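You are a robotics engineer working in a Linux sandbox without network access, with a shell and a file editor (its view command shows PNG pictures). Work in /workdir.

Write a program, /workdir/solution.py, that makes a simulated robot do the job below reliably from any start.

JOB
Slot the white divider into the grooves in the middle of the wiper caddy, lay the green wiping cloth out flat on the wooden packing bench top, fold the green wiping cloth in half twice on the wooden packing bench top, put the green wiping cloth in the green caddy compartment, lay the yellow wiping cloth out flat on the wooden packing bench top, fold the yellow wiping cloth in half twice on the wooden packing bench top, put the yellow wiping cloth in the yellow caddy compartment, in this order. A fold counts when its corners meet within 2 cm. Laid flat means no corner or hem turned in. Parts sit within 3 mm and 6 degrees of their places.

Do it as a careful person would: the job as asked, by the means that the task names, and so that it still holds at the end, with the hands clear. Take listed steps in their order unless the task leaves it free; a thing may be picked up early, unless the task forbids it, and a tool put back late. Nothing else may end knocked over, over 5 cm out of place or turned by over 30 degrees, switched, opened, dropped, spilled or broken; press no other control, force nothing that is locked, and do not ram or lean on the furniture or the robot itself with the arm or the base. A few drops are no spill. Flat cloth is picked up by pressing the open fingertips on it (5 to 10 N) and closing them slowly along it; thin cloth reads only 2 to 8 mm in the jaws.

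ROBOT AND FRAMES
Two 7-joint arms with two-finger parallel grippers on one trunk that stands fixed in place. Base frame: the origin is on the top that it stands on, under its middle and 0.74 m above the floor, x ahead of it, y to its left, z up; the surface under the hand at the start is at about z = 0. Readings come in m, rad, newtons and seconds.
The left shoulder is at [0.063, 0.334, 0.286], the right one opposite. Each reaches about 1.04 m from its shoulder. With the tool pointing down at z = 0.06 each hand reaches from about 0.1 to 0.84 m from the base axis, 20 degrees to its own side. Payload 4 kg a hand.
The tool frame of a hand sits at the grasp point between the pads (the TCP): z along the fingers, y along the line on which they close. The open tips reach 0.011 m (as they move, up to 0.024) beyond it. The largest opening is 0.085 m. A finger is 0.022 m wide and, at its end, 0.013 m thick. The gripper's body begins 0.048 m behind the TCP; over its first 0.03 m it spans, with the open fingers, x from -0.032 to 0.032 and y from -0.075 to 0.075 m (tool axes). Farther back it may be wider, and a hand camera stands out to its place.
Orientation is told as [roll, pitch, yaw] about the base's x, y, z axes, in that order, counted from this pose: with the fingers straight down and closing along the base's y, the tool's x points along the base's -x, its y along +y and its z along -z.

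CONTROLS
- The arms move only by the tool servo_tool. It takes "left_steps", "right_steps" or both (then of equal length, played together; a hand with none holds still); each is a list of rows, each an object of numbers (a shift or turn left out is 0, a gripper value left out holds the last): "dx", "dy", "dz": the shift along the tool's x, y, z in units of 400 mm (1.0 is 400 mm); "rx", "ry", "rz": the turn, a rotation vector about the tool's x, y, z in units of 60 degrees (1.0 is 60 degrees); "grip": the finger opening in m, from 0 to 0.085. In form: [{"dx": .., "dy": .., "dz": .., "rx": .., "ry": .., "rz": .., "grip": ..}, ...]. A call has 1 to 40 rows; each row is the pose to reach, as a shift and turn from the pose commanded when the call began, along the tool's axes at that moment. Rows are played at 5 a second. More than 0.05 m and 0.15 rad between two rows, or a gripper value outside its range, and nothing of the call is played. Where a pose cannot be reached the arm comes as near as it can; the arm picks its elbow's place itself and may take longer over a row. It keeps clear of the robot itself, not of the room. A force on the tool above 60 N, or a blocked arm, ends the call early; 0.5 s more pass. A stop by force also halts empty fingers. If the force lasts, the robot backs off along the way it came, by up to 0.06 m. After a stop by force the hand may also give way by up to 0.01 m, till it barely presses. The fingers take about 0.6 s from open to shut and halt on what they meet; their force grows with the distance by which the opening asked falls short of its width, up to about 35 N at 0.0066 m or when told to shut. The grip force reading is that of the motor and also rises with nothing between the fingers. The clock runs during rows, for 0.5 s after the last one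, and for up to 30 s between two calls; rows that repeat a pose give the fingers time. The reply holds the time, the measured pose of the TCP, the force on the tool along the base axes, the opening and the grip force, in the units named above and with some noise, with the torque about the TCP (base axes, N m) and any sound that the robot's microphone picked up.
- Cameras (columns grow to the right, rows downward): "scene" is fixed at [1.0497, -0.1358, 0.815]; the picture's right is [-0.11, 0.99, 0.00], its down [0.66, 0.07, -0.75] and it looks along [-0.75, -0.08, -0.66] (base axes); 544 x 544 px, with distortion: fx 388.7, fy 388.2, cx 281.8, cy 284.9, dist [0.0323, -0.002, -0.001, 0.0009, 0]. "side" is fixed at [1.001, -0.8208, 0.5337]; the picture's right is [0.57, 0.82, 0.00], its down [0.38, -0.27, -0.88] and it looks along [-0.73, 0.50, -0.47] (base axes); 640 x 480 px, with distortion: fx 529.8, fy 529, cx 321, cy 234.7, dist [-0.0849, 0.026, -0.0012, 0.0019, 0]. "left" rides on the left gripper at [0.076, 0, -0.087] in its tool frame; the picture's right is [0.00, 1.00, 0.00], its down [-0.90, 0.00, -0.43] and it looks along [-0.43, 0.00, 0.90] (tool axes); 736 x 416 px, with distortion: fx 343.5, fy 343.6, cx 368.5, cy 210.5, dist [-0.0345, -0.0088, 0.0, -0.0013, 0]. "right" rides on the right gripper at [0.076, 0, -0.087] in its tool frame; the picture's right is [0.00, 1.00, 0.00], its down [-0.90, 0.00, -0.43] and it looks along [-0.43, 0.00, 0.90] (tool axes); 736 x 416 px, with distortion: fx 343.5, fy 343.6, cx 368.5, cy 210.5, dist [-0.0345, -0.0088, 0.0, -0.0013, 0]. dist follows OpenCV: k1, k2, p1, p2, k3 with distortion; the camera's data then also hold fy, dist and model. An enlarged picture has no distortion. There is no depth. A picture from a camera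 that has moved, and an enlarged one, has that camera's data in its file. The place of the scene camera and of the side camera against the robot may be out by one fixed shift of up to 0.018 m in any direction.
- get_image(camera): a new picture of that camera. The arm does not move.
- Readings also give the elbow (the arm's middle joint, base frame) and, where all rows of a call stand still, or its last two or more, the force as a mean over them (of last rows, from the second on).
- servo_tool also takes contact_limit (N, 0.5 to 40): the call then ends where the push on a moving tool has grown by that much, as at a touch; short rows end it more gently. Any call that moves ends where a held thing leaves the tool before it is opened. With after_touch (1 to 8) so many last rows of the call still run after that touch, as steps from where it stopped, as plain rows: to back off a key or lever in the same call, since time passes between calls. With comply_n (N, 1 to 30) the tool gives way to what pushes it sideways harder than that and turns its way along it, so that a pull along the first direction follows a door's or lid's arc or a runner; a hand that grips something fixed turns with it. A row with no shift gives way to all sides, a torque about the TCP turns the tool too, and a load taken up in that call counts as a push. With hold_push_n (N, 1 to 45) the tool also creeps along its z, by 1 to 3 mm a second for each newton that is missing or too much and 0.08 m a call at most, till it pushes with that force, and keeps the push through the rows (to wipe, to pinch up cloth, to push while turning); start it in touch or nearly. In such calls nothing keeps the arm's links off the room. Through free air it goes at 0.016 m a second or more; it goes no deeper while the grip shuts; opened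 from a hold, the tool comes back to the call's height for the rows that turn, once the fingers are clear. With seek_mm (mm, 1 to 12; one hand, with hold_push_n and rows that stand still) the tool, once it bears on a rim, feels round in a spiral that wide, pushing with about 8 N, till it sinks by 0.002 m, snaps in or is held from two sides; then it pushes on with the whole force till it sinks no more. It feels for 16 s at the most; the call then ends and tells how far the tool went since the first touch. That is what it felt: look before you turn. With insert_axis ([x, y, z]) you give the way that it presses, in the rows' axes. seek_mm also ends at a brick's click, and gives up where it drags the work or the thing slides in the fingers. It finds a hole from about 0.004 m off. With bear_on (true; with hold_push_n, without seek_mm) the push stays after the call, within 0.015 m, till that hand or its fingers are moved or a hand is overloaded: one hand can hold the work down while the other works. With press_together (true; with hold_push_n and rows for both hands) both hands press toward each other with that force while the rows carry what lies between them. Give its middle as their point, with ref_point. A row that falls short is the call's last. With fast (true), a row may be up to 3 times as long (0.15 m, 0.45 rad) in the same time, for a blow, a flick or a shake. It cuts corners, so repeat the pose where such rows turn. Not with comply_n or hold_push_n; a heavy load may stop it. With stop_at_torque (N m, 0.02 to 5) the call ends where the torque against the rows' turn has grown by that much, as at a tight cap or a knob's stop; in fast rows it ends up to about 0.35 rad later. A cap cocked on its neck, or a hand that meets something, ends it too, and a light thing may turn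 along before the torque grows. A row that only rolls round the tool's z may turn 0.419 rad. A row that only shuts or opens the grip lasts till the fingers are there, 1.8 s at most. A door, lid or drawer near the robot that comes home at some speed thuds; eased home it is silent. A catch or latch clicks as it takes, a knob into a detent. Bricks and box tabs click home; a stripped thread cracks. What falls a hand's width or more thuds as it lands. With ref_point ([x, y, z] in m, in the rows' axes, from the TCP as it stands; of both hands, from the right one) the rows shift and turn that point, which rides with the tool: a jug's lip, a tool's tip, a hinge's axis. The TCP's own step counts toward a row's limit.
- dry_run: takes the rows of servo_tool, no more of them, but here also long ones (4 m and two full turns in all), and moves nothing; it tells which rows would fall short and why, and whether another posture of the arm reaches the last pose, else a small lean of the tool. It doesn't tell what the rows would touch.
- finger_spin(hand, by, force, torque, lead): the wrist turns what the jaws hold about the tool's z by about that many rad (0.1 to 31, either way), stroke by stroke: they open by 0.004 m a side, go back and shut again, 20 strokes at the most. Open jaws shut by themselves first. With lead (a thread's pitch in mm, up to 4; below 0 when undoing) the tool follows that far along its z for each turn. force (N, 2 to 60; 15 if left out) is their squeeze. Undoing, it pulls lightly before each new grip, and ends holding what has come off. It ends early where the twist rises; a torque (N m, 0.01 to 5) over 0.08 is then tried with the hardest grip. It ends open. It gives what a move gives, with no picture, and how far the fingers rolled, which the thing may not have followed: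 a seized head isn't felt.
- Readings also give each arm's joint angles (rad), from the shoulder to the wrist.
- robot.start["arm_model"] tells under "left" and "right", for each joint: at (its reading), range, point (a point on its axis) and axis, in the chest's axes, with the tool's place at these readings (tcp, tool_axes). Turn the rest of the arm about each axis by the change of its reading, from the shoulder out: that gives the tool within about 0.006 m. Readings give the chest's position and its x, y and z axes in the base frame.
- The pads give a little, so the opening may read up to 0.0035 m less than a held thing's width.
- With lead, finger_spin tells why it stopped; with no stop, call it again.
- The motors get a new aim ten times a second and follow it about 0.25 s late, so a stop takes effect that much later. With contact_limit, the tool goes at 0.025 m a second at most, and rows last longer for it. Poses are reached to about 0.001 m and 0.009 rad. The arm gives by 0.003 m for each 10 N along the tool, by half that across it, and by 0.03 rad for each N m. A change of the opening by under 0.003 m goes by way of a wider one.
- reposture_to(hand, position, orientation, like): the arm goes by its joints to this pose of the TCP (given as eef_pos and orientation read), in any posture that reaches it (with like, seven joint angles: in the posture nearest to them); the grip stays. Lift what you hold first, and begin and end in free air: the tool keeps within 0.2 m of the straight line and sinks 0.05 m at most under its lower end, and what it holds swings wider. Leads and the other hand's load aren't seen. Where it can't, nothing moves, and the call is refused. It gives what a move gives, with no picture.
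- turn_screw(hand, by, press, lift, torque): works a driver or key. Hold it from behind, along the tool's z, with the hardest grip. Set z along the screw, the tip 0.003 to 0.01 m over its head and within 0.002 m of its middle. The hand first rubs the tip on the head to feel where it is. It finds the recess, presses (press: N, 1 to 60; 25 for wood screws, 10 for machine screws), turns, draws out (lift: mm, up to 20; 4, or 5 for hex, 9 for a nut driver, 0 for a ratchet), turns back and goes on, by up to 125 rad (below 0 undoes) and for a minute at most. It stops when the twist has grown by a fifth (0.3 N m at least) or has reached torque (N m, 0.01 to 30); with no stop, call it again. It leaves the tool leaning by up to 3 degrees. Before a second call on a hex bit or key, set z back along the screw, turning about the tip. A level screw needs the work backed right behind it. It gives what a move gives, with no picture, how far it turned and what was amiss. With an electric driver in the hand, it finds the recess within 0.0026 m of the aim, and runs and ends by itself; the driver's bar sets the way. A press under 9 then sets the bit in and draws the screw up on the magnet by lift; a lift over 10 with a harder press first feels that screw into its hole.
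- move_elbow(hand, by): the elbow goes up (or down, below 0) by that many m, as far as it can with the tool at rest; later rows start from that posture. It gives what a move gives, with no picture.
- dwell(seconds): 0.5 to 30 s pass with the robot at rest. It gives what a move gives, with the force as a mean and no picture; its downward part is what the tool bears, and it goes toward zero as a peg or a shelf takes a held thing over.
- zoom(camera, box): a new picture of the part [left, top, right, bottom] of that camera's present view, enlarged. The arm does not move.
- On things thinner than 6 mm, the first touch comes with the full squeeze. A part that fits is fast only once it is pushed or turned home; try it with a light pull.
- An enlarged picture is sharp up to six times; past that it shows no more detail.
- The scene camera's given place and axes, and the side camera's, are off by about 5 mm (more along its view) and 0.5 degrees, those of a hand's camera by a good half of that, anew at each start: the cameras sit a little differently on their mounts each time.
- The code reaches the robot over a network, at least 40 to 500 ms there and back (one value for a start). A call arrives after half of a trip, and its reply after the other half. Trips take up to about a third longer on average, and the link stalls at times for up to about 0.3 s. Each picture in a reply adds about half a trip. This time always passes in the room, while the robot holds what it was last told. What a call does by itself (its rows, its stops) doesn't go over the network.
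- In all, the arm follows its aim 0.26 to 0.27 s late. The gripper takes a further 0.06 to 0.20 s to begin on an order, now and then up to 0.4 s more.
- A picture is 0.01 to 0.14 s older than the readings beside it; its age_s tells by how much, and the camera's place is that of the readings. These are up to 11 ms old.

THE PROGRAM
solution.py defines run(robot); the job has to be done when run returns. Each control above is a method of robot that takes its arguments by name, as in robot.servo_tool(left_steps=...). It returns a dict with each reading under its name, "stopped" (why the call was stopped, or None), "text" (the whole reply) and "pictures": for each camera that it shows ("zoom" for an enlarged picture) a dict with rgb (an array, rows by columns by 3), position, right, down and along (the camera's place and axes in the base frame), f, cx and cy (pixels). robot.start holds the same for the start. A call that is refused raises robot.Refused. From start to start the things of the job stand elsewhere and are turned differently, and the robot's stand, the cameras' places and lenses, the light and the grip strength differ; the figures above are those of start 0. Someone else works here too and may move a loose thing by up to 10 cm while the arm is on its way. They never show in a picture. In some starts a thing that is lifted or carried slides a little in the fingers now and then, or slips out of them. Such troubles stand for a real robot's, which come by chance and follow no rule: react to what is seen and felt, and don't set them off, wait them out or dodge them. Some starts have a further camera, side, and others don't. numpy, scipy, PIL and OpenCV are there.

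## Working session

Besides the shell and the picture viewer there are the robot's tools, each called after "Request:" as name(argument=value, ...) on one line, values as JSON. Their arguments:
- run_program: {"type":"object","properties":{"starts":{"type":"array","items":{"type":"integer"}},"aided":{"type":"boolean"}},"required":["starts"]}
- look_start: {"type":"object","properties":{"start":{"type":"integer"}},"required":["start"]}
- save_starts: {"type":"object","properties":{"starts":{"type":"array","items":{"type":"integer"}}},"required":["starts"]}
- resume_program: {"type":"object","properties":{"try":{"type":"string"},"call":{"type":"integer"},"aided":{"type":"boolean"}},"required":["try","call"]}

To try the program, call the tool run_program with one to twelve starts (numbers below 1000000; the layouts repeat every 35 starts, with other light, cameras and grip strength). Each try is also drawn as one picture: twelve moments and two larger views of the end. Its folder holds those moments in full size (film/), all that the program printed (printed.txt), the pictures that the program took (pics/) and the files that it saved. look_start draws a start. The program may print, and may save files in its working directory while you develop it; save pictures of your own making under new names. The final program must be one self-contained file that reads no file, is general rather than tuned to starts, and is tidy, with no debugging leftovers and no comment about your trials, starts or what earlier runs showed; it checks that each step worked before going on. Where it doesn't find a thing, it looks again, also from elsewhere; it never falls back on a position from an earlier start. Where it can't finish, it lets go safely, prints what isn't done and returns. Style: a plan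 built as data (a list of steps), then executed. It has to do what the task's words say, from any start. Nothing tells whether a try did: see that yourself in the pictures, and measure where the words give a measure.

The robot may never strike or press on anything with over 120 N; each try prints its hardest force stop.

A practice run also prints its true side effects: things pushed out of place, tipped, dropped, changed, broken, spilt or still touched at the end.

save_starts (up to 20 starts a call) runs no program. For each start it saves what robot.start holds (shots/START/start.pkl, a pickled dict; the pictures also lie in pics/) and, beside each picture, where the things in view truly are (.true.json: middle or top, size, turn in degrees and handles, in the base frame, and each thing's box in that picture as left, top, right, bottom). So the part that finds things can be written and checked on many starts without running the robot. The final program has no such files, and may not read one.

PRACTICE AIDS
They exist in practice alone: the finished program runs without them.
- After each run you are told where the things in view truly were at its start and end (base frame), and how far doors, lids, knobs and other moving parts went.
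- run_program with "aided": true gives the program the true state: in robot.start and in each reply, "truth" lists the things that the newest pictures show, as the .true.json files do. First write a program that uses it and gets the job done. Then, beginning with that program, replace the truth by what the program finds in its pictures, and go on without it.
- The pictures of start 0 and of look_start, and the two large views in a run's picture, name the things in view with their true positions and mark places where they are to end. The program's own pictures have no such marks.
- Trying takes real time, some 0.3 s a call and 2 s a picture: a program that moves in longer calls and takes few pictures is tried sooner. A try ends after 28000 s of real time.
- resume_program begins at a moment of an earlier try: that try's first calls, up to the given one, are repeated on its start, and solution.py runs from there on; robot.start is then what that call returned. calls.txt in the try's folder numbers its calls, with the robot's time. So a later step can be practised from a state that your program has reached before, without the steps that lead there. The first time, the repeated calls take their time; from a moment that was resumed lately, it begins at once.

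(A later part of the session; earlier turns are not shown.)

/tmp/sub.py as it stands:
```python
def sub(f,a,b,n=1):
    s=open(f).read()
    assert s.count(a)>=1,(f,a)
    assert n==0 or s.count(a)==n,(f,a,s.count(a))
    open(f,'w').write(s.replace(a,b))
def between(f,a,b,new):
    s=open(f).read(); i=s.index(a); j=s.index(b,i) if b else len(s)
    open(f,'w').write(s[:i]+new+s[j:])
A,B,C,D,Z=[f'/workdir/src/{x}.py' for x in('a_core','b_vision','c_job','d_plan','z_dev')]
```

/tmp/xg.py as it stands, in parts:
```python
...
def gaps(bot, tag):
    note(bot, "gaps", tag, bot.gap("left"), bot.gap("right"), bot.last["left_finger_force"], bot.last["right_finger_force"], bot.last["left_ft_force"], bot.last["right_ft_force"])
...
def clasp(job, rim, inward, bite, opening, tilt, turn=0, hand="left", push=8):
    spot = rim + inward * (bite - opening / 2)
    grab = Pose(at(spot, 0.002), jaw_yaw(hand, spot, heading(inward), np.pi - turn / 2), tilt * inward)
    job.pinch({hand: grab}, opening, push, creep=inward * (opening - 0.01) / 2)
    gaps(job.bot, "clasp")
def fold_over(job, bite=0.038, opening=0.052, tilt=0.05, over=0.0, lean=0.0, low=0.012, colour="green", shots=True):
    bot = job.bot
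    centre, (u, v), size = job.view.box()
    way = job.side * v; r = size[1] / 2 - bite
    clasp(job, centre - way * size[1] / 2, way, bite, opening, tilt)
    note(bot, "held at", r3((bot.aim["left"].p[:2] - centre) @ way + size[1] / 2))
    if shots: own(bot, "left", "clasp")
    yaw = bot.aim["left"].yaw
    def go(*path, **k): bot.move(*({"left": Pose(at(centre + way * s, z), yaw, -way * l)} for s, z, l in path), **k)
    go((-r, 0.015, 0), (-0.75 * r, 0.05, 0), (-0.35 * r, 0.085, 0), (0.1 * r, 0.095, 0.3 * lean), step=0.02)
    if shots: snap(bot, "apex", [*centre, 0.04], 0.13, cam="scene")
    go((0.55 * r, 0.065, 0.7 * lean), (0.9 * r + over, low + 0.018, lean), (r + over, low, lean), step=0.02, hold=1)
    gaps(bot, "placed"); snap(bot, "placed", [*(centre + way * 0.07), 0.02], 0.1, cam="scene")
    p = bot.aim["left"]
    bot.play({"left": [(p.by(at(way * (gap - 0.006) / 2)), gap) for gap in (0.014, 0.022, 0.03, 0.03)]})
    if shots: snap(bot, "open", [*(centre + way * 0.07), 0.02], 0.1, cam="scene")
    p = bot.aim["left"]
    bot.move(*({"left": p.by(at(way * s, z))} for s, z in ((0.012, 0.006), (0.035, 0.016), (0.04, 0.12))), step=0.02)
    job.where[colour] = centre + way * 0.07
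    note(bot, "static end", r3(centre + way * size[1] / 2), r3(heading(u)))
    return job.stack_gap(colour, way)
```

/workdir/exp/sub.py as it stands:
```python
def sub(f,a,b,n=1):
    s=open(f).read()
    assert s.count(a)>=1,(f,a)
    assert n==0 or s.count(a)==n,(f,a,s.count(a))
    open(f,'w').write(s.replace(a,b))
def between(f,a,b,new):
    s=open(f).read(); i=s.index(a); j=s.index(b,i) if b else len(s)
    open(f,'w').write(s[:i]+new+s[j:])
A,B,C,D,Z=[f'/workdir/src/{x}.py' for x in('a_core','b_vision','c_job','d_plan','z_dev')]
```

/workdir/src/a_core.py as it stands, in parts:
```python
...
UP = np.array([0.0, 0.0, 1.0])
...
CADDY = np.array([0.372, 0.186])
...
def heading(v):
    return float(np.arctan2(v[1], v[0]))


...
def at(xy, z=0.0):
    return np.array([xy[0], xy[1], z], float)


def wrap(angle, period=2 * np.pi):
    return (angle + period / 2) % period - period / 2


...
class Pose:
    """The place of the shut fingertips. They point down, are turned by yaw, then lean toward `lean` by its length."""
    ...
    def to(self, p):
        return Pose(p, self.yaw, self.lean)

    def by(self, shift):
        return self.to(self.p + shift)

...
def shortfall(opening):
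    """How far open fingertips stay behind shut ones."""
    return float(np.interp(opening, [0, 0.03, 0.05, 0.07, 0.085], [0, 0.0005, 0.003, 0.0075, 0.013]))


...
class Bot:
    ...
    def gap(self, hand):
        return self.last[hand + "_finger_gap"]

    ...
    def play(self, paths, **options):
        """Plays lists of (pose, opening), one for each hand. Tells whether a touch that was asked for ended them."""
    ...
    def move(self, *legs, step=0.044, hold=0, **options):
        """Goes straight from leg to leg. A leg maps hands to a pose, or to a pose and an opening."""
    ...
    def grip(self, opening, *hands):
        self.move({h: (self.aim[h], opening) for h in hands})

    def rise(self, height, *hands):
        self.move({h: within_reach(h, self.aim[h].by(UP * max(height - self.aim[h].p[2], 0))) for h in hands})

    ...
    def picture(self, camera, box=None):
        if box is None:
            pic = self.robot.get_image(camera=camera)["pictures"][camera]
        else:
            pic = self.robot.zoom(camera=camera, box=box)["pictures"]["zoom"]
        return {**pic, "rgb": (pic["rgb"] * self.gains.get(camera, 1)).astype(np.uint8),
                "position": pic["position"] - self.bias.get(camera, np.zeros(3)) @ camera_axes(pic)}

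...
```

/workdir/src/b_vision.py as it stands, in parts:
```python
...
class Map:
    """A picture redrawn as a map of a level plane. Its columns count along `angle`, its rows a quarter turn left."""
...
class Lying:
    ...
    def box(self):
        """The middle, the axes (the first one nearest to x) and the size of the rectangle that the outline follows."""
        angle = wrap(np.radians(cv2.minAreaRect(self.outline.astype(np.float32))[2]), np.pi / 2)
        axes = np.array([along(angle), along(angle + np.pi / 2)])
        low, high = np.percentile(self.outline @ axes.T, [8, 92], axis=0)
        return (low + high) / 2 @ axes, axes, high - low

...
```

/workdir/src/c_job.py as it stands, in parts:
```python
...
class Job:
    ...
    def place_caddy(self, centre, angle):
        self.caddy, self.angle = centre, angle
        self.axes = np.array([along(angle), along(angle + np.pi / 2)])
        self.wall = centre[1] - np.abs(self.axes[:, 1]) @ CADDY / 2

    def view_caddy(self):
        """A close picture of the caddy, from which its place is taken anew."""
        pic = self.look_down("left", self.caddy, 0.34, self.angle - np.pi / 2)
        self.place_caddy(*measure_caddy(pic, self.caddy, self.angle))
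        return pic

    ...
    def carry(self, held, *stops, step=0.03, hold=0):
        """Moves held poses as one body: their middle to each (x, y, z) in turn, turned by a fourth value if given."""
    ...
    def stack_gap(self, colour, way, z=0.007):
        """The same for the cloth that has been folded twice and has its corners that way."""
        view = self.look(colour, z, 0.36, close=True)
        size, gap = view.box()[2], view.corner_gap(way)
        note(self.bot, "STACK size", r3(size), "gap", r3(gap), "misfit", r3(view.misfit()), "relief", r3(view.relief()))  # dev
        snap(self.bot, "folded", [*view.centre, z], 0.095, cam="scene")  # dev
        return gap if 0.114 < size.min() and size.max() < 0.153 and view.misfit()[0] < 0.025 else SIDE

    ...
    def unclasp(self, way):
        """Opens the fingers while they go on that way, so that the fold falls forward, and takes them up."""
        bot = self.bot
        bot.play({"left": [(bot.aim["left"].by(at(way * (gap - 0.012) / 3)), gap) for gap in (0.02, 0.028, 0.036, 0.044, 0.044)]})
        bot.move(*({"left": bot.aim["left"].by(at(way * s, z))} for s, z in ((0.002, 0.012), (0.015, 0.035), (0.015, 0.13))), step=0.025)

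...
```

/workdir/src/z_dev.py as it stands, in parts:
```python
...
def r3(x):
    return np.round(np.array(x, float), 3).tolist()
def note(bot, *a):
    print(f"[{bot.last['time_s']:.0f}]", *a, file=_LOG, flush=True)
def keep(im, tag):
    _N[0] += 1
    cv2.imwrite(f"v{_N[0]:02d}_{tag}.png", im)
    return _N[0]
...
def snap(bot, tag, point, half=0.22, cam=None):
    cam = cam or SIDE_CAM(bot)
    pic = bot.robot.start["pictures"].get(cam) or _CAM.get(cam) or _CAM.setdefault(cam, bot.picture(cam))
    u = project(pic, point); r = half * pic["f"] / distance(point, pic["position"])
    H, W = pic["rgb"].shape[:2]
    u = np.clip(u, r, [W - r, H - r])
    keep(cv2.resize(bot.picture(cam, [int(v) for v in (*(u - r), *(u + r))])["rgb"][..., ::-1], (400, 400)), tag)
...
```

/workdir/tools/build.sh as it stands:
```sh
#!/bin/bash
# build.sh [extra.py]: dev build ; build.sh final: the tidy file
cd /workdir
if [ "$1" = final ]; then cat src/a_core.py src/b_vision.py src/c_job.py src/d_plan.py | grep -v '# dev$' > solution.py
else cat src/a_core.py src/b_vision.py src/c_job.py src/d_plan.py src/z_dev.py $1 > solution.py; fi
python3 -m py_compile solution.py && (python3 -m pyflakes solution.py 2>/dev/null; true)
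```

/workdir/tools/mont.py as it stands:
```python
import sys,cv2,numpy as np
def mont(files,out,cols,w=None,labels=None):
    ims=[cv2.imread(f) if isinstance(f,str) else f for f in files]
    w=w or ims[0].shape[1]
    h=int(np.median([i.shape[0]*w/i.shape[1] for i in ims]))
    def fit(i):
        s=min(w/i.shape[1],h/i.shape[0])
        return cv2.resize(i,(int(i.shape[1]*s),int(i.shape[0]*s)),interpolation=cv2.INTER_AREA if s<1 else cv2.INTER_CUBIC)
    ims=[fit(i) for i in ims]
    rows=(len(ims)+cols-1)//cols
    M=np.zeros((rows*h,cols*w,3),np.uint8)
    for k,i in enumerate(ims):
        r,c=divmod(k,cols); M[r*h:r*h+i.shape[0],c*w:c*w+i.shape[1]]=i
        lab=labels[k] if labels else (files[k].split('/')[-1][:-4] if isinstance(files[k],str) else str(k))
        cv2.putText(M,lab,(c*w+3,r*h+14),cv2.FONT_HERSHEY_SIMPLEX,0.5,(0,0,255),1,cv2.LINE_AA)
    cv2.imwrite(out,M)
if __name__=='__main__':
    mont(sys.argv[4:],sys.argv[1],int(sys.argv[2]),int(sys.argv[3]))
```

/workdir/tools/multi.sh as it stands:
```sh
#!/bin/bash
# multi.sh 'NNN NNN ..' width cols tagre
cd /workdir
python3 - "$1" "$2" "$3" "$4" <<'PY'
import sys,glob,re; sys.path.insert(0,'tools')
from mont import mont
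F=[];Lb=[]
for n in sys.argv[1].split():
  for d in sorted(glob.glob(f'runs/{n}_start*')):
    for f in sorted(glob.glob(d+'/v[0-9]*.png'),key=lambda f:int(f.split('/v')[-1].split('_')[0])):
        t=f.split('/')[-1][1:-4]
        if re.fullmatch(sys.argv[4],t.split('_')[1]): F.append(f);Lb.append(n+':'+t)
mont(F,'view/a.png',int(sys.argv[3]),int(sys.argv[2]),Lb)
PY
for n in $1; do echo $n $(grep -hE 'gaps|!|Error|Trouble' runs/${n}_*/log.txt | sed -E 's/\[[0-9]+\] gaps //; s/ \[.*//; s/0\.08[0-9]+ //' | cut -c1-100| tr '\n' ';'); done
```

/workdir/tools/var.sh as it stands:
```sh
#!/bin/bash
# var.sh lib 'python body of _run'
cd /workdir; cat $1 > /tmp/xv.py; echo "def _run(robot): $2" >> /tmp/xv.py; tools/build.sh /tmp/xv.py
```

View /workdir/view/a.png

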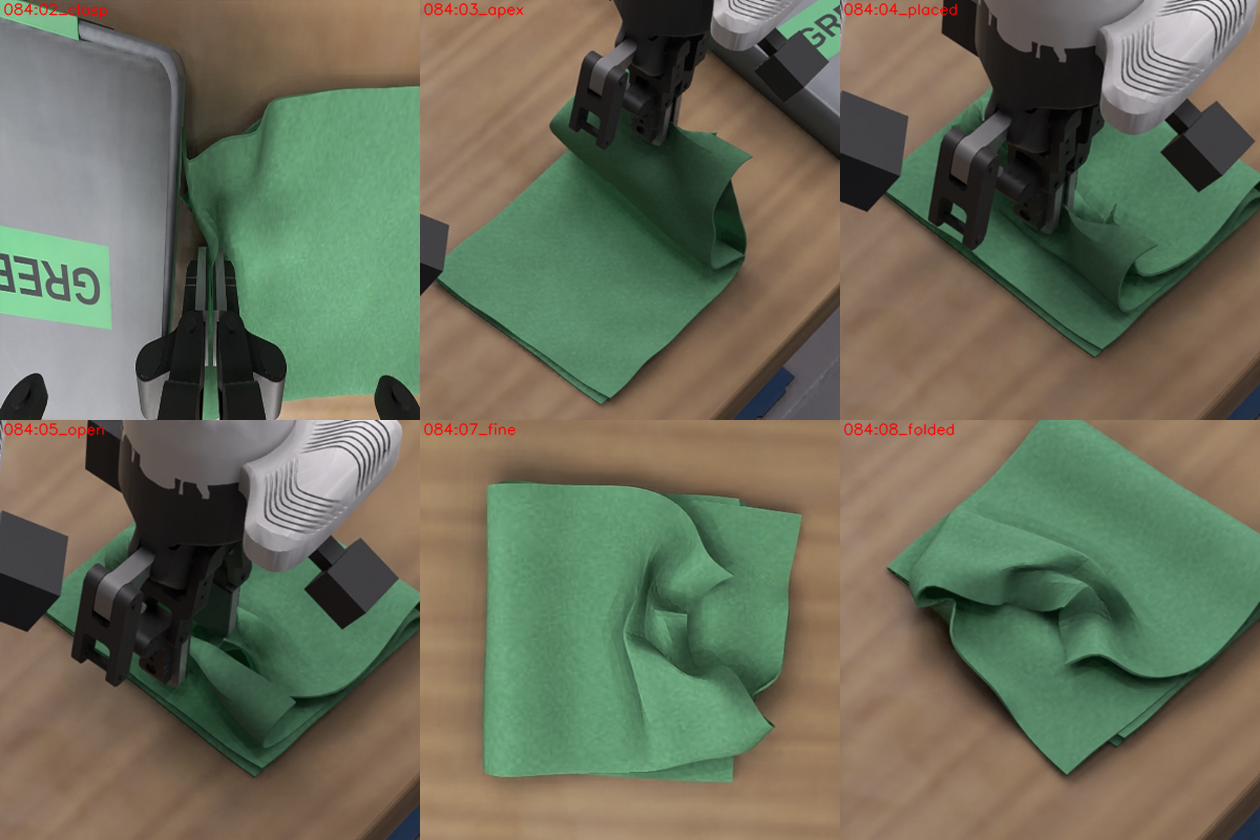

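```bash
cd /workdir; sed -i 's/def fold_over(job, bite=0.038/def fold_over(job, sense=-1, bite=0.038/; s/way = job.side \* v; r =/way = sense * job.side * v; r =/' /tmp/xg.py; tools/var.sh /tmp/xg.py 'job = start(robot); fold_over(job)'
```

```text
(no output)
```

Request:
resume_program(try="048_start8", call=56)

```text
start 8: the program ran to its end; ended at 159 s after 20 calls; force stops 0; side effects: none; picture: runs/085_start8/film.png
truly, at the start (base frame, m): white divider middle [0.415, 0.525, 0.018], turned 48.0 degrees; green wiping cloth middle [0.404, -0.317, 0.016]; wooden packing bench top top [0.17, 0.175, 0.0], turned -90.0 degrees; green caddy compartment top [0.44, 0.315, 0.004], turned 90.0 degrees; yellow wiping cloth middle [0.132, -0.185, 0.021]; yellow caddy compartment top [0.25, 0.315, 0.004], turned 90.0 degrees; wiper caddy middle [0.345, 0.315, 0.02], turned 90.0 degrees
truly, at the end (base frame, m): white divider middle [0.415, 0.525, 0.018], turned 48.0 degrees; green wiping cloth middle [0.451, 0.118, 0.004]; wooden packing bench top top [0.17, 0.175, 0.0], turned -90.0 degrees; green caddy compartment top [0.44, 0.315, 0.004], turned 90.0 degrees; yellow wiping cloth middle [0.132, -0.185, 0.021]; yellow caddy compartment top [0.25, 0.315, 0.004], turned 90.0 degrees; wiper caddy middle [0.345, 0.315, 0.02], turned 90.0 degrees
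```

```bash
cd /workdir; cut -c1-200 runs/085_start8/log.txt; tools/multi.sh '085' 400 3 'clasp|apex|placed|open|fine|folded' >/dev/null
```

```text
[134] look 1 g area 0.504 at [0.45, 0.043] flaws [0.8, 1.8, 2.1, 2.3] hems [2.2] box [0.138, 0.274] misfit [0.004, 0.006] relief 0.08
[145] pinch [('l', [0.451, -0.065, 0.002], [-0.001, 0.05], 0.0068)]
[145] gaps clasp 0.0068 0.0849 6.4 0.0 [0.1, -2.4, 7.2] [0.1, 0.0, 0.0]
[145] held at 0.03
[151] gaps placed 0.0068 0.0849 6.3 0.0 [-0.7, -0.3, 0.9] [-1.2, 0.1, 0.1]
[155] static end [0.448, 0.18] 0.012
[158] look 6 g area 0.249 at [0.449, 0.115] flaws [1.1, 2.2, 2.6, 2.9] hems [7.1] box [0.137, 0.136] misfit [0.002, 0.003] relief 0.30
[158] STACK size [0.137, 0.136] gap 0.004 misfit [0.002, 0.003] relief 0.302
```

View /workdir/view/a.png

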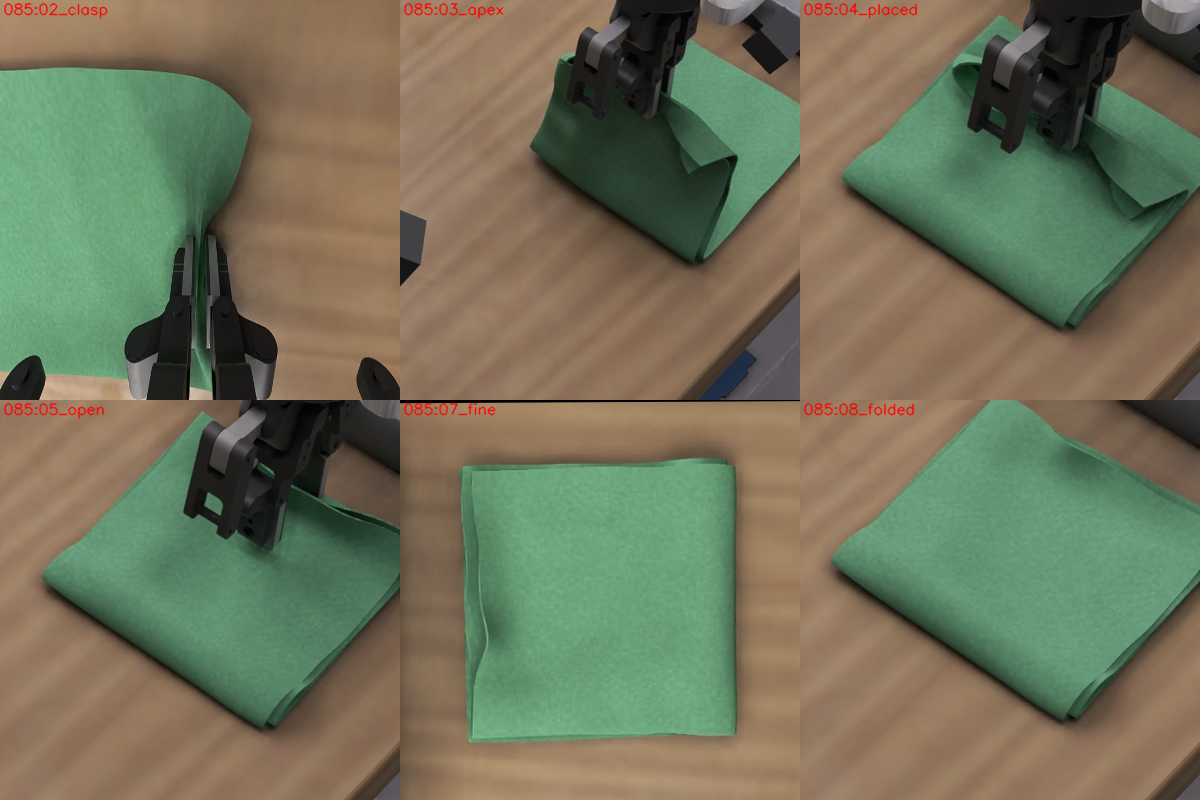

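```bash
cd /workdir
cat >> /tmp/xg.py <<'E'
def stow_hang(job, out, colour="green", bite=0.052, opening=0.066, tilt=0.08, shots=True):
    bot = job.bot
    centre, axes, size = job.view.box()
    k = int(np.argmax(np.abs(axes @ out))); out = axes[k] * np.sign(axes[k] @ out)
    way = job.axes[1] * np.sign(job.axes[1] @ out); turn = wrap(heading(way) - heading(out))
    goal = job.caddy + job.half[colour] * job.axes[0] * (CADDY[0] / 4 + 0.002)
    clasp(job, centre + out * size[k] / 2, -out, bite, opening, tilt)
    if shots: snap(bot, "clasp", [*centre, 0.02], 0.1, cam="side")
    held = job.held("left"); start = held["left"].p[:2]
    job.carry(held, (*start, 0.02), (*(start - 0.03 * out), 0.075), (*(start - 0.06 * out), 0.145), (*(goal - 0.125 * way), 0.145, turn), hold=2)
    gaps(bot, "hang")
    if shots: snap(bot, "hang", [*(goal - 0.125 * way), 0.09], 0.1, cam="scene")
    path = ((-0.125, 0.11), (-0.07, 0.085), (-0.02, 0.05), (0.012, 0.028), (0.024, 0.014))
    job.carry(held, *((*(goal + way * s), z, turn) for s, z in path), step=0.02, hold=1)
    gaps(bot, "in"); snap(bot, "in", [*goal, 0.02], 0.1, cam="scene")
    job.unclasp(way)
    job.where[colour] = goal
    job.stack_gap(colour, -way, 0.011)
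    note(bot, "STOW off", r3(job.view.centre - goal), r3(np.abs((job.view.outline - goal) @ job.axes.T).max(0)))
E
tools/var.sh /tmp/xg.py 'job = start(robot); fold_over(job, shots=False); stow_hang(job, along(-np.pi/2))'
```

```text
(no output)
```

Request:
resume_program(try="048_start8", call=56)

```text
start 8: the program ran to its end; ended at 187 s after 33 calls; force stops 0; side effects: none; picture: runs/086_start8/film.png
truly, at the start (base frame, m): white divider middle [0.415, 0.525, 0.018], turned 48.0 degrees; green wiping cloth middle [0.404, -0.317, 0.016]; wooden packing bench top top [0.17, 0.175, 0.0], turned -90.0 degrees; green caddy compartment top [0.44, 0.315, 0.004], turned 90.0 degrees; yellow wiping cloth middle [0.132, -0.185, 0.021]; yellow caddy compartment top [0.25, 0.315, 0.004], turned 90.0 degrees; wiper caddy middle [0.345, 0.315, 0.02], turned 90.0 degrees
truly, at the end (base frame, m): white divider middle [0.415, 0.525, 0.018], turned 48.0 degrees; green wiping cloth middle [0.439, 0.327, 0.011]; wooden packing bench top top [0.17, 0.175, 0.0], turned -90.0 degrees; green caddy compartment top [0.44, 0.315, 0.004], turned 90.0 degrees; yellow wiping cloth middle [0.132, -0.185, 0.021]; yellow caddy compartment top [0.25, 0.315, 0.004], turned 90.0 degrees; wiper caddy middle [0.345, 0.315, 0.02], turned 90.0 degrees
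```

```bash
cd /workdir; cut -c1-200 runs/086_start8/log.txt; tools/multi.sh '086' 400 4 'clasp|hang|placed|in|fine|folded' >/dev/null
```

```text
[134] look 1 g area 0.504 at [0.45, 0.043] flaws [0.8, 1.8, 2.1, 2.3] hems [2.2] box [0.138, 0.274] misfit [0.004, 0.006] relief 0.08
[145] pinch [('l', [0.451, -0.064, 0.002], [-0.001, 0.05], 0.0068)]
[145] gaps clasp 0.0068 0.0849 10.0 0.0 [0.1, -2.4, 7.3] [0.1, 0.0, 0.0]
[145] held at 0.03
[151] gaps placed 0.0068 0.0849 9.7 0.1 [-0.5, 0.6, 0.6] [-0.3, 1.3, -0.5]
[155] static end [0.448, 0.18] 0.012
[159] look 3 g area 0.250 at [0.449, 0.115] flaws [1.4, 2.0, 2.7, 2.8] hems [6.9] box [0.138, 0.135] misfit [0.002, 0.003] relief 0.31
[159] STACK size [0.138, 0.135] gap 0.0 misfit [0.002, 0.003] relief 0.313
[170] pinch [('l', [0.451, 0.093, 0.002], [-0.002, 0.08], 0.0104)]
[170] gaps clasp 0.0104 0.0849 31.6 0.0 [-0.7, -2.1, 7.9] [-0.3, -0.1, -0.1]
[175] gaps hang 0.0064 0.0849 16.9 0.0 [0.1, 0.1, -0.2] [-0.7, -0.5, -0.7]
[178] gaps in 0.0064 0.0849 17.4 0.0 [-0.7, 0.2, 0.9] [-0.3, 0.1, 0.1]
[186] settle right [0.3, 0.3, 0.5, 1.4, -0.2, 1.5, 0.9] [-0.1, 0.3, 0.0, 1.4, 0.0, 1.5, 0.9] [-0.1, 0.3, 0.1, 1.4, -0.0, 1.5, 0.7]
[186] look 9 g area 0.249 at [0.438, 0.33] flaws [2.9, 3.5, 4.1, 4.1] hems [9.4] box [0.141, 0.136] misfit [0.006, 0.007] relief 0.30
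[186] STACK size [0.141, 0.136] gap 0.022 misfit [0.006, 0.007] relief 0.296
[186] STOW off [-0.002, 0.015] [0.075, 0.085]
```

View /workdir/view/a.png

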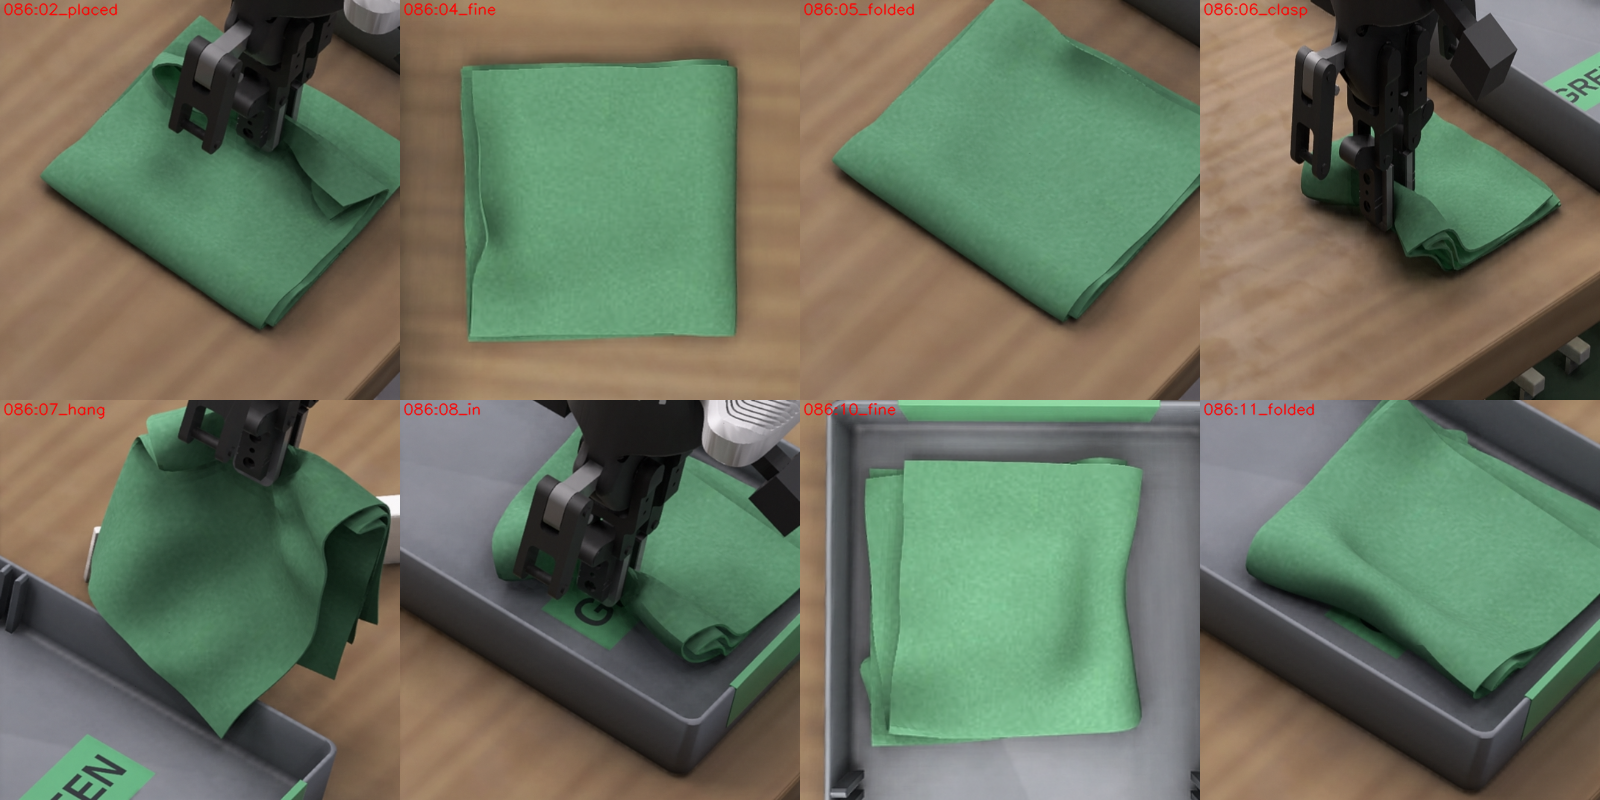

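```bash
cd /workdir; python3 - <<'E'
exec(open('/tmp/sub.py').read())
G='/tmp/xg.py'
sub(G,"tilt=0.08, shots=True):","tilt=0.08, shots=True, soft=None, push=8):")
sub(G,"""-out, bite, opening, tilt)
    if shots: snap(bot, "clasp", [*centre, 0.02], 0.1, cam="side")
""","""-out, bite, opening, tilt, push=push)
    if soft: bot.grip(bot.gap("left") - soft, "left"); bot.shut.add("left"); gaps(bot, "soft")
    if shots: snap(bot, "clasp", [*(centre + 0.02 * out + (0.04, 0)), 0.02], 0.06, cam="scene")
""")
sub(G,"""    job.carry(held, (*start, 0.02), (*(start - 0.03 * out), 0.075), (*(start - 0.06 * out), 0.145), (*(goal - 0.125 * way), 0.145, turn), hold=2)
    gaps(bot, "hang")
    if shots: snap(bot, "hang", [*(goal - 0.125 * way), 0.09], 0.1, cam="scene")
    path = ((-0.125, 0.11), (-0.07, 0.085), (-0.02, 0.05), (0.012, 0.028), (0.024, 0.014))
""","""    top = 0.195 - bite
    job.carry(held, (*start, 0.02), hold=1); gaps(bot, "off")
    job.carry(held, (*(start - 0.03 * out), 0.075), (*(start - 0.06 * out), top), hold=1); gaps(bot, "up")
    if shots: snap(bot, "hang", [*(start - 0.06 * out), top - 0.04], 0.09, cam="scene")
    job.carry(held, (*(goal - 0.125 * way), top, turn), hold=2)
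    gaps(bot, "hang")
    end = 0.082 - bite
    path = ((-0.125, top - 0.035), (-0.07, 0.085), (end - 0.05, 0.05), (end - 0.015, 0.028), (end, 0.014))
""")
E
tools/var.sh /tmp/xg.py 'job = start(robot); fold_over(job, shots=False); stow_hang(job, along(-np.pi/2), bite=0.028, opening=0.042, tilt=0.12)'
```

```text
(no output)
```

Request:
resume_program(try="048_start8", call=56)

```text
start 8: the program ran to its end; ended at 187 s after 34 calls; force stops 0; side effects: none; picture: runs/087_start8/film.png
truly, at the start (base frame, m): white divider middle [0.415, 0.525, 0.018], turned 48.0 degrees; green wiping cloth middle [0.404, -0.317, 0.016]; wooden packing bench top top [0.17, 0.175, 0.0], turned -90.0 degrees; green caddy compartment top [0.44, 0.315, 0.004], turned 90.0 degrees; yellow wiping cloth middle [0.132, -0.185, 0.021]; yellow caddy compartment top [0.25, 0.315, 0.004], turned 90.0 degrees; wiper caddy middle [0.345, 0.315, 0.02], turned 90.0 degrees
truly, at the end (base frame, m): white divider middle [0.415, 0.525, 0.018], turned 48.0 degrees; green wiping cloth middle [0.444, 0.305, 0.012]; wooden packing bench top top [0.17, 0.175, 0.0], turned -90.0 degrees; green caddy compartment top [0.441, 0.299, 0.004], turned 88.0 degrees; yellow wiping cloth middle [0.132, -0.185, 0.021]; yellow caddy compartment top [0.252, 0.307, 0.004], turned 88.0 degrees; wiper caddy middle [0.347, 0.303, 0.02], turned 88.0 degrees
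```

```bash
cd /workdir; tools/var.sh /tmp/xg.py 'job = start(robot); fold_over(job, shots=False, bite=0.044, opening=0.058); stow_hang(job, along(-np.pi/2), bite=0.07, opening=0.082, tilt=0.065)'
```

```text
(no output)
```

Request:
resume_program(try="048_start8", call=56)

```text
start 8: the program ran to its end; ended at 188 s after 34 calls; force stops 0; side effects: none; picture: runs/088_start8/film.png
truly, at the start (base frame, m): white divider middle [0.415, 0.525, 0.018], turned 48.0 degrees; green wiping cloth middle [0.404, -0.317, 0.016]; wooden packing bench top top [0.17, 0.175, 0.0], turned -90.0 degrees; green caddy compartment top [0.44, 0.315, 0.004], turned 90.0 degrees; yellow wiping cloth middle [0.132, -0.185, 0.021]; yellow caddy compartment top [0.25, 0.315, 0.004], turned 90.0 degrees; wiper caddy middle [0.345, 0.315, 0.02], turned 90.0 degrees
truly, at the end (base frame, m): white divider middle [0.415, 0.525, 0.018], turned 48.0 degrees; green wiping cloth middle [0.445, 0.325, 0.011]; wooden packing bench top top [0.17, 0.175, 0.0], turned -90.0 degrees; green caddy compartment top [0.44, 0.315, 0.004], turned 90.0 degrees; yellow wiping cloth middle [0.132, -0.185, 0.021]; yellow caddy compartment top [0.25, 0.315, 0.004], turned 90.0 degrees; wiper caddy middle [0.345, 0.315, 0.02], turned 90.0 degrees
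truly, parts that move: blue sample box left front ear turns from 90 (shut) to 0 (open) degrees: -0 at the start, -0 to -0 on the way, -0 at the end
```

```bash
cd /workdir; grep -hE "gaps|STACK|STOW|!|Trouble" runs/08[78]_start8/log.txt | cut -c1-90; tools/multi.sh '087 088' 330 5 'clasp|hang|in|fine' >/dev/null
```

```text
[145] gaps clasp 0.0068 0.0849 7.3 0.0 [0.0, -2.4, 7.2] [0.1, 0.0, 0.0]
[150] gaps placed 0.0068 0.0849 7.0 0.1 [-0.5, 0.5, 0.6] [-0.3, 1.3, -0.5]
[158] STACK size [0.137, 0.136] gap 0.003 misfit [0.003, 0.004] relief 0.336
[168] gaps clasp 0.0068 0.0849 7.9 0.0 [-0.3, -2.0, 7.1] [-0.3, -0.1, -0.1]
[170] gaps off 0.0024 0.0849 32.7 0.0 [0.1, 0.3, 0.4] [0.3, 1.0, 0.0]
[172] gaps up 0.0024 0.0849 32.4 0.0 [-0.4, 0.4, 0.2] [-0.5, -0.5, 0.6]
[175] gaps hang 0.0024 0.0849 33.2 0.1 [0.2, -0.2, -0.1] [-0.5, -0.1, -0.3]
[179] gaps in 0.0018 0.0849 32.4 0.0 [0.6, 0.2, 0.6] [0.1, 0.7, 0.6]
[186] STACK size [0.145, 0.137] gap 0.028 misfit [0.012, 0.014] relief 0.302
[186] STOW off [0.001, -0.01] [0.08, 0.086]
[146] gaps clasp 0.0076 0.0849 11.7 0.0 [0.4, -2.4, 7.1] [0.1, 0.0, 0.0]
[151] gaps placed 0.0071 0.0849 9.9 0.0 [0.0, 0.4, 1.6] [-0.1, -0.3, 1.3]
[159] STACK size [0.136, 0.136] gap 0.0 misfit [0.003, 0.003] relief 0.291
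[171] gaps clasp 0.0081 0.0849 12.4 0.0 [0.4, -1.7, 7.4] [-0.1, -0.1, 0.5]
[172] gaps off 0.0075 0.0849 12.4 0.0 [0.1, 0.0, -0.2] [1.0, 0.0, -0.7]
[174] gaps up 0.0075 0.0849 11.8 0.1 [0.4, -0.1, -0.5] [0.7, -0.2, -0.5]
[177] gaps hang 0.0075 0.0849 12.1 0.1 [-0.8, 0.3, 0.0] [-0.1, -0.3, -0.7]
[180] gaps in 0.0083 0.0849 12.4 0.2 [0.2, -0.1, 0.1] [-0.1, 0.2, -0.2]
[187] STACK size [0.143, 0.132] gap 0.024 misfit [0.013, 0.014] relief 0.303
[187] STOW off [0.004, 0.012] [0.075, 0.082]
```

View /workdir/view/a.png

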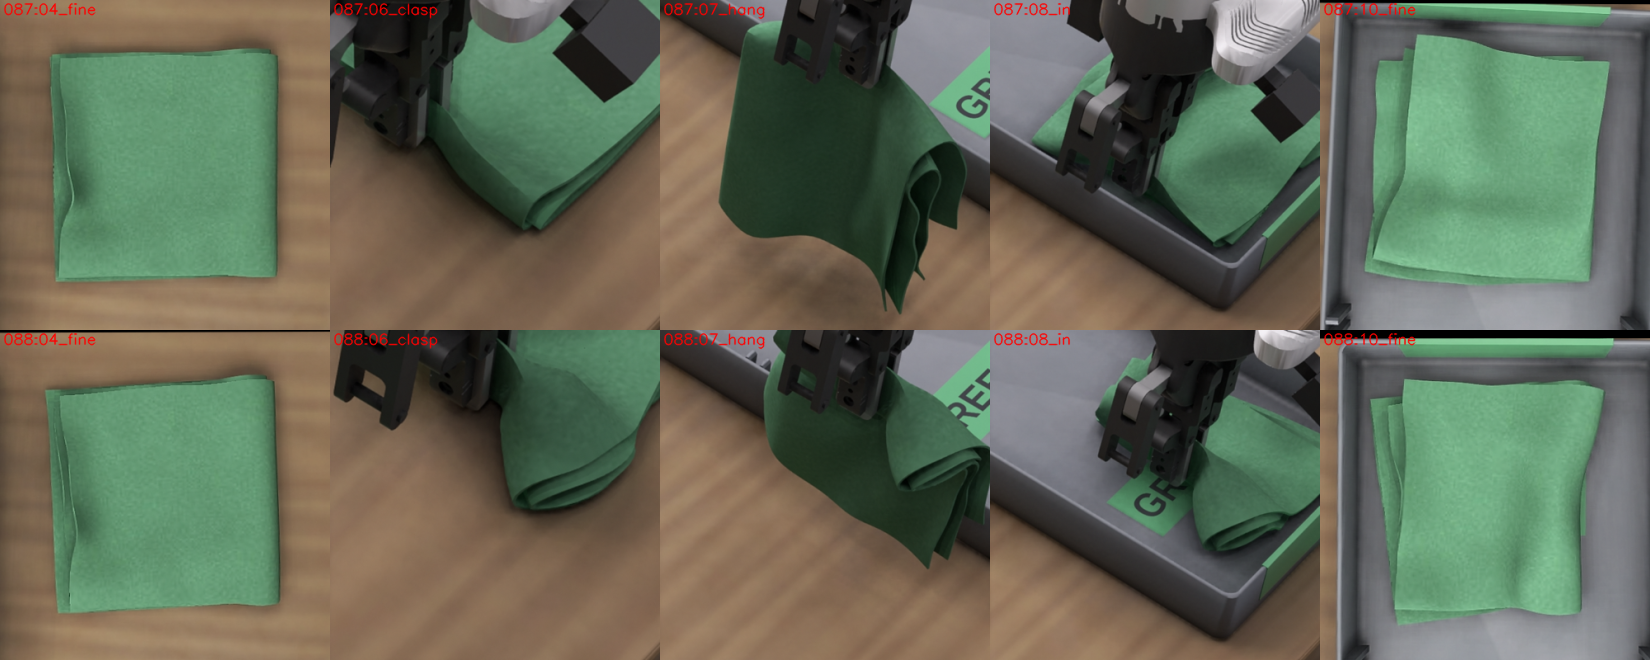

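```bash
cd /workdir; cat >> /tmp/xg.py <<'E'
def cview(bot, xy, z=0.006, tag="c"):
    m = Map(bot.picture("left"), xy, z, 0.07, 0.00035)
    keep(np.ascontiguousarray(m.rgb[..., ::-1].transpose(1, 0, 2)[::-1, ::-1]), tag)
def stow_pin(job, out, colour="green", bite=0.066, opening=0.08, tilt=0.065, push=8, low=0.014):
    bot = job.bot
    centre, axes, size = job.view.box()
    k = int(np.argmax(np.abs(axes @ out))); out = axes[k] * np.sign(axes[k] @ out)
    way = job.axes[1] * np.sign(job.axes[1] @ out); turn = wrap(heading(way) - heading(out))
    goal = job.caddy + job.half[colour] * job.axes[0] * (CADDY[0] / 4 + 0.002)
    def cv(z=0.006): cview(bot, bot.aim["left"].p[:2] + (0.045, 0) - 0.03 * way, z)
    clasp(job, centre + out * size[k] / 2, -out, bite, opening, tilt, push=push); cv()
    held = job.held("left"); start = held["left"].p[:2]
    top = 0.195 - bite
    job.carry(held, (*start, 0.012), hold=1); gaps(bot, "off"); cv()
    job.carry(held, (*start, 0.02), (*(start - 0.03 * out), 0.075), (*(start - 0.06 * out), top), (*(goal - 0.125 * way), top, turn), hold=2)
    gaps(bot, "hang")
    end = 0.076 - bite
    path = ((-0.125, top - 0.035), (-0.07, 0.085), (end - 0.05, 0.05), (end - 0.015, 0.028), (end, low))
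    job.carry(held, *((*(goal + way * s), z, turn) for s, z in path), step=0.02, hold=1)
    gaps(bot, "in"); cv(0.01)
    p = bot.aim["left"]; p = Pose(at(p.p[:2], 0.007), p.yaw, -way * 0.1)
    bot.move({"left": p}, hold=1); gaps(bot, "down"); cv(0.01)
    bot.play({"left": [(p.by(at(way * (gap - 0.008) / 2, -shortfall(gap) + 0.05 * gap * 0)), gap) for gap in (*np.linspace(0.012, opening, 9), opening)]})
    gaps(bot, "spread"); cv(0.01)
    bot.rise(0.13, "left")
    job.where[colour] = goal
    job.stack_gap(colour, -way, 0.011)
    note(bot, "STOW off", r3(job.view.centre - goal), r3(np.abs((job.view.outline - goal) @ job.axes.T).max(0)))
E
tools/var.sh /tmp/xg.py 'job = start(robot); fold_over(job, shots=False, bite=0.044, opening=0.058); stow_pin(job, along(-np.pi/2))'
```

```text
(no output)
```

Request:
resume_program(try="048_start8", call=56)

```text
start 8: the program ran to its end; ended at 189 s after 36 calls; force stops 0; side effects: none; picture: runs/089_start8/film.png
truly, at the start (base frame, m): white divider middle [0.415, 0.525, 0.018], turned 48.0 degrees; green wiping cloth middle [0.404, -0.317, 0.016]; wooden packing bench top top [0.17, 0.175, 0.0], turned -90.0 degrees; green caddy compartment top [0.44, 0.315, 0.004], turned 90.0 degrees; yellow wiping cloth middle [0.132, -0.185, 0.021]; yellow caddy compartment top [0.25, 0.315, 0.004], turned 90.0 degrees; wiper caddy middle [0.345, 0.315, 0.02], turned 90.0 degrees
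truly, at the end (base frame, m): white divider middle [0.415, 0.525, 0.018], turned 48.0 degrees; green wiping cloth middle [0.444, 0.32, 0.015]; wooden packing bench top top [0.17, 0.175, 0.0], turned -90.0 degrees; green caddy compartment top [0.442, 0.301, 0.004], turned 88.0 degrees; yellow wiping cloth middle [0.132, -0.185, 0.021]; yellow caddy compartment top [0.252, 0.308, 0.004], turned 88.0 degrees; wiper caddy middle [0.347, 0.305, 0.02], turned 88.0 degrees
truly, parts that move: blue sample box left front ear turns from 90 (shut) to 0 (open) degrees: -0 at the start, -0 to -0 on the way, -0 at the end
```

```bash
cd /workdir; grep -hE "gaps|STACK|STOW|!|Trouble" runs/089_start8/log.txt | cut -c1-90; tools/multi.sh '089' 400 4 'c|fine' >/dev/null
```

```text
[146] gaps clasp 0.0076 0.0849 10.8 0.0 [0.2, -2.4, 7.3] [0.1, 0.0, 0.0]
[151] gaps placed 0.0071 0.0849 8.6 0.1 [0.3, 0.4, 0.7] [-0.5, -1.2, 0.1]
[159] STACK size [0.136, 0.136] gap 0.0 misfit [0.003, 0.003] relief 0.303
[170] gaps clasp 0.0059 0.0849 23.6 0.0 [0.4, -2.3, 8.0] [-0.1, 0.5, -0.7]
[172] gaps off 0.0054 0.0849 22.6 0.1 [0.5, -0.1, 0.0] [0.1, 0.1, 0.0]
[176] gaps hang 0.0054 0.0849 22.9 0.1 [0.5, -1.3, -0.5] [0.2, 0.7, -0.4]
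[179] gaps in 0.0054 0.0849 22.7 0.1 [-0.7, -0.7, 1.2] [0.2, 0.5, -0.1]
[181] gaps down 0.0054 0.0849 22.4 0.0 [0.7, -1.1, 1.8] [-0.3, -0.5, -0.3]
[183] gaps spread 0.0806 0.0849 0.1 0.0 [0.7, 3.7, 4.4] [0.2, -0.8, -0.1]
[189] STACK size [0.142, 0.135] gap 0.027 misfit [0.017, 0.016] relief 0.382
[189] STOW off [0.003, 0.006] [0.077, 0.077]
```

View /workdir/view/a.png

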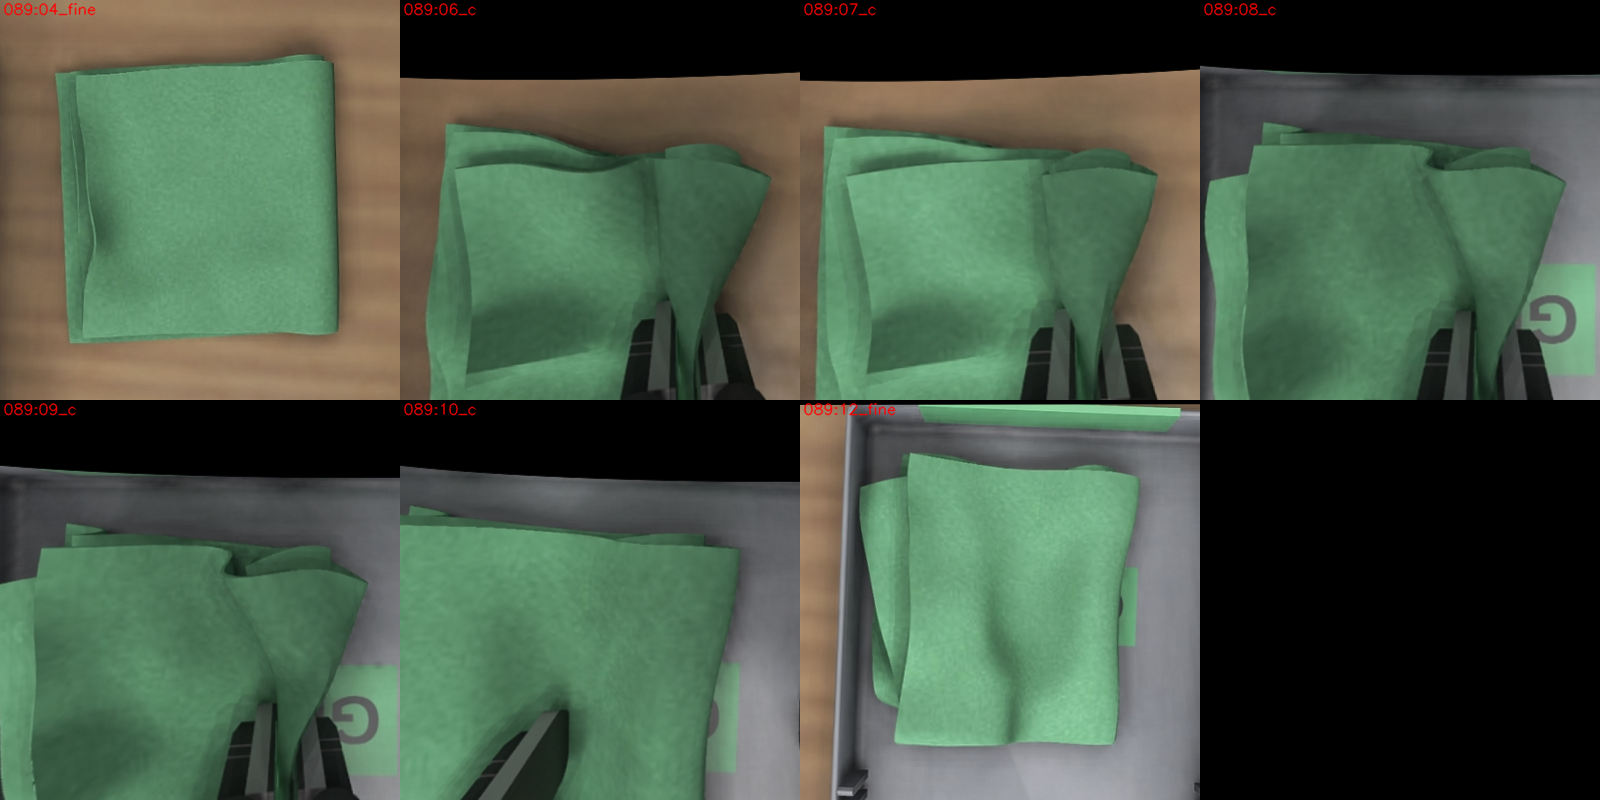

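```bash
cd /workdir
cat >> /tmp/xg.py <<'E'
def make_room(job):
    bot = job.bot
    p = Pose((0.375, 0.36, 0.1), np.pi)
    bot.move({"left": (p, 0)}, {"left": p.to((0.345, 0.37, 0.02))}, {"left": p.to((0.345, 0.43, 0.02))}, {"left": p.to((0.345, 0.41, 0.12))}, step=0.035)
    bot.shut.clear(); job.place_caddy(job.caddy + (0, 0.04), 0.0); job.view_caddy(); note(bot, "gaps caddy", r3(job.caddy), r3(job.angle))
def stow_low(job, out, colour="green", bite=0.052, opening=0.066, tilt=0.08, push=8, low=0.014, high=0.06, soft=None, lean=0.0, du=0.0):
    bot = job.bot
    centre, axes, size = job.view.box()
    k = int(np.argmax(np.abs(axes @ out))); out = axes[k] * np.sign(axes[k] @ out)
    way = job.axes[1] * np.sign(job.axes[1] @ out); turn = wrap(heading(way) - heading(out))
    goal = job.caddy + job.half[colour] * job.axes[0] * (CADDY[0] / 4 + 0.002) + du * job.axes[0]
    def cv(z=0.006): cview(bot, bot.aim["left"].p[:2] + (0.04 - du, 0) - 0.035 * way, z)
    clasp(job, centre + out * size[k] / 2 + du * axes[0], -out, bite, opening, tilt, push=push)
    if soft: bot.grip(max(bot.gap("left") - soft, 0.001), "left"); bot.shut.add("left"); gaps(bot, "soft")
    yaw = bot.aim["left"].yaw + turn; start = bot.aim["left"].p[:2]
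    def go(*path, **k): bot.move(*({"left": Pose(at(goal + way * s, z), yaw, -way * lean * l)} for s, z, l in path), **k)
    bot.move({"left": bot.aim["left"].by(0.008 * UP)})
    go((-0.19, 0.018, 0.5), step=0.02, hold=1); gaps(bot, "off"); cv()
    go((-0.15, 0.035, 1), (-0.115, high, 1), step=0.02, hold=1); gaps(bot, "up"); snap(bot, "up", [*(goal - 0.14 * way), 0.04], 0.09, cam="scene")
    end = 0.08 - bite
    go((-0.07, high, 1), step=0.02, hold=1); snap(bot, "up", [*(goal - 0.1 * way), 0.04], 0.09, cam="scene")
    go((end - 0.05, 0.04, 0.7), (end - 0.015, 0.025, 0.3), (end, low, 0), step=0.02, hold=1)
    gaps(bot, "in"); cv(0.01)
    job.unclasp(way)
    job.where[colour] = goal
    job.stack_gap(colour, -way, 0.011)
    note(bot, "STOW off", r3(job.view.centre - goal), r3(np.abs((job.view.outline - goal) @ job.axes.T).max(0)))
E
tools/var.sh /tmp/xg.py 'job = start(robot); make_room(job); fold_over(job, 1, shots=False, bite=0.042, opening=0.056); stow_low(job, along(np.pi/2))'
```

```text
(no output)
```

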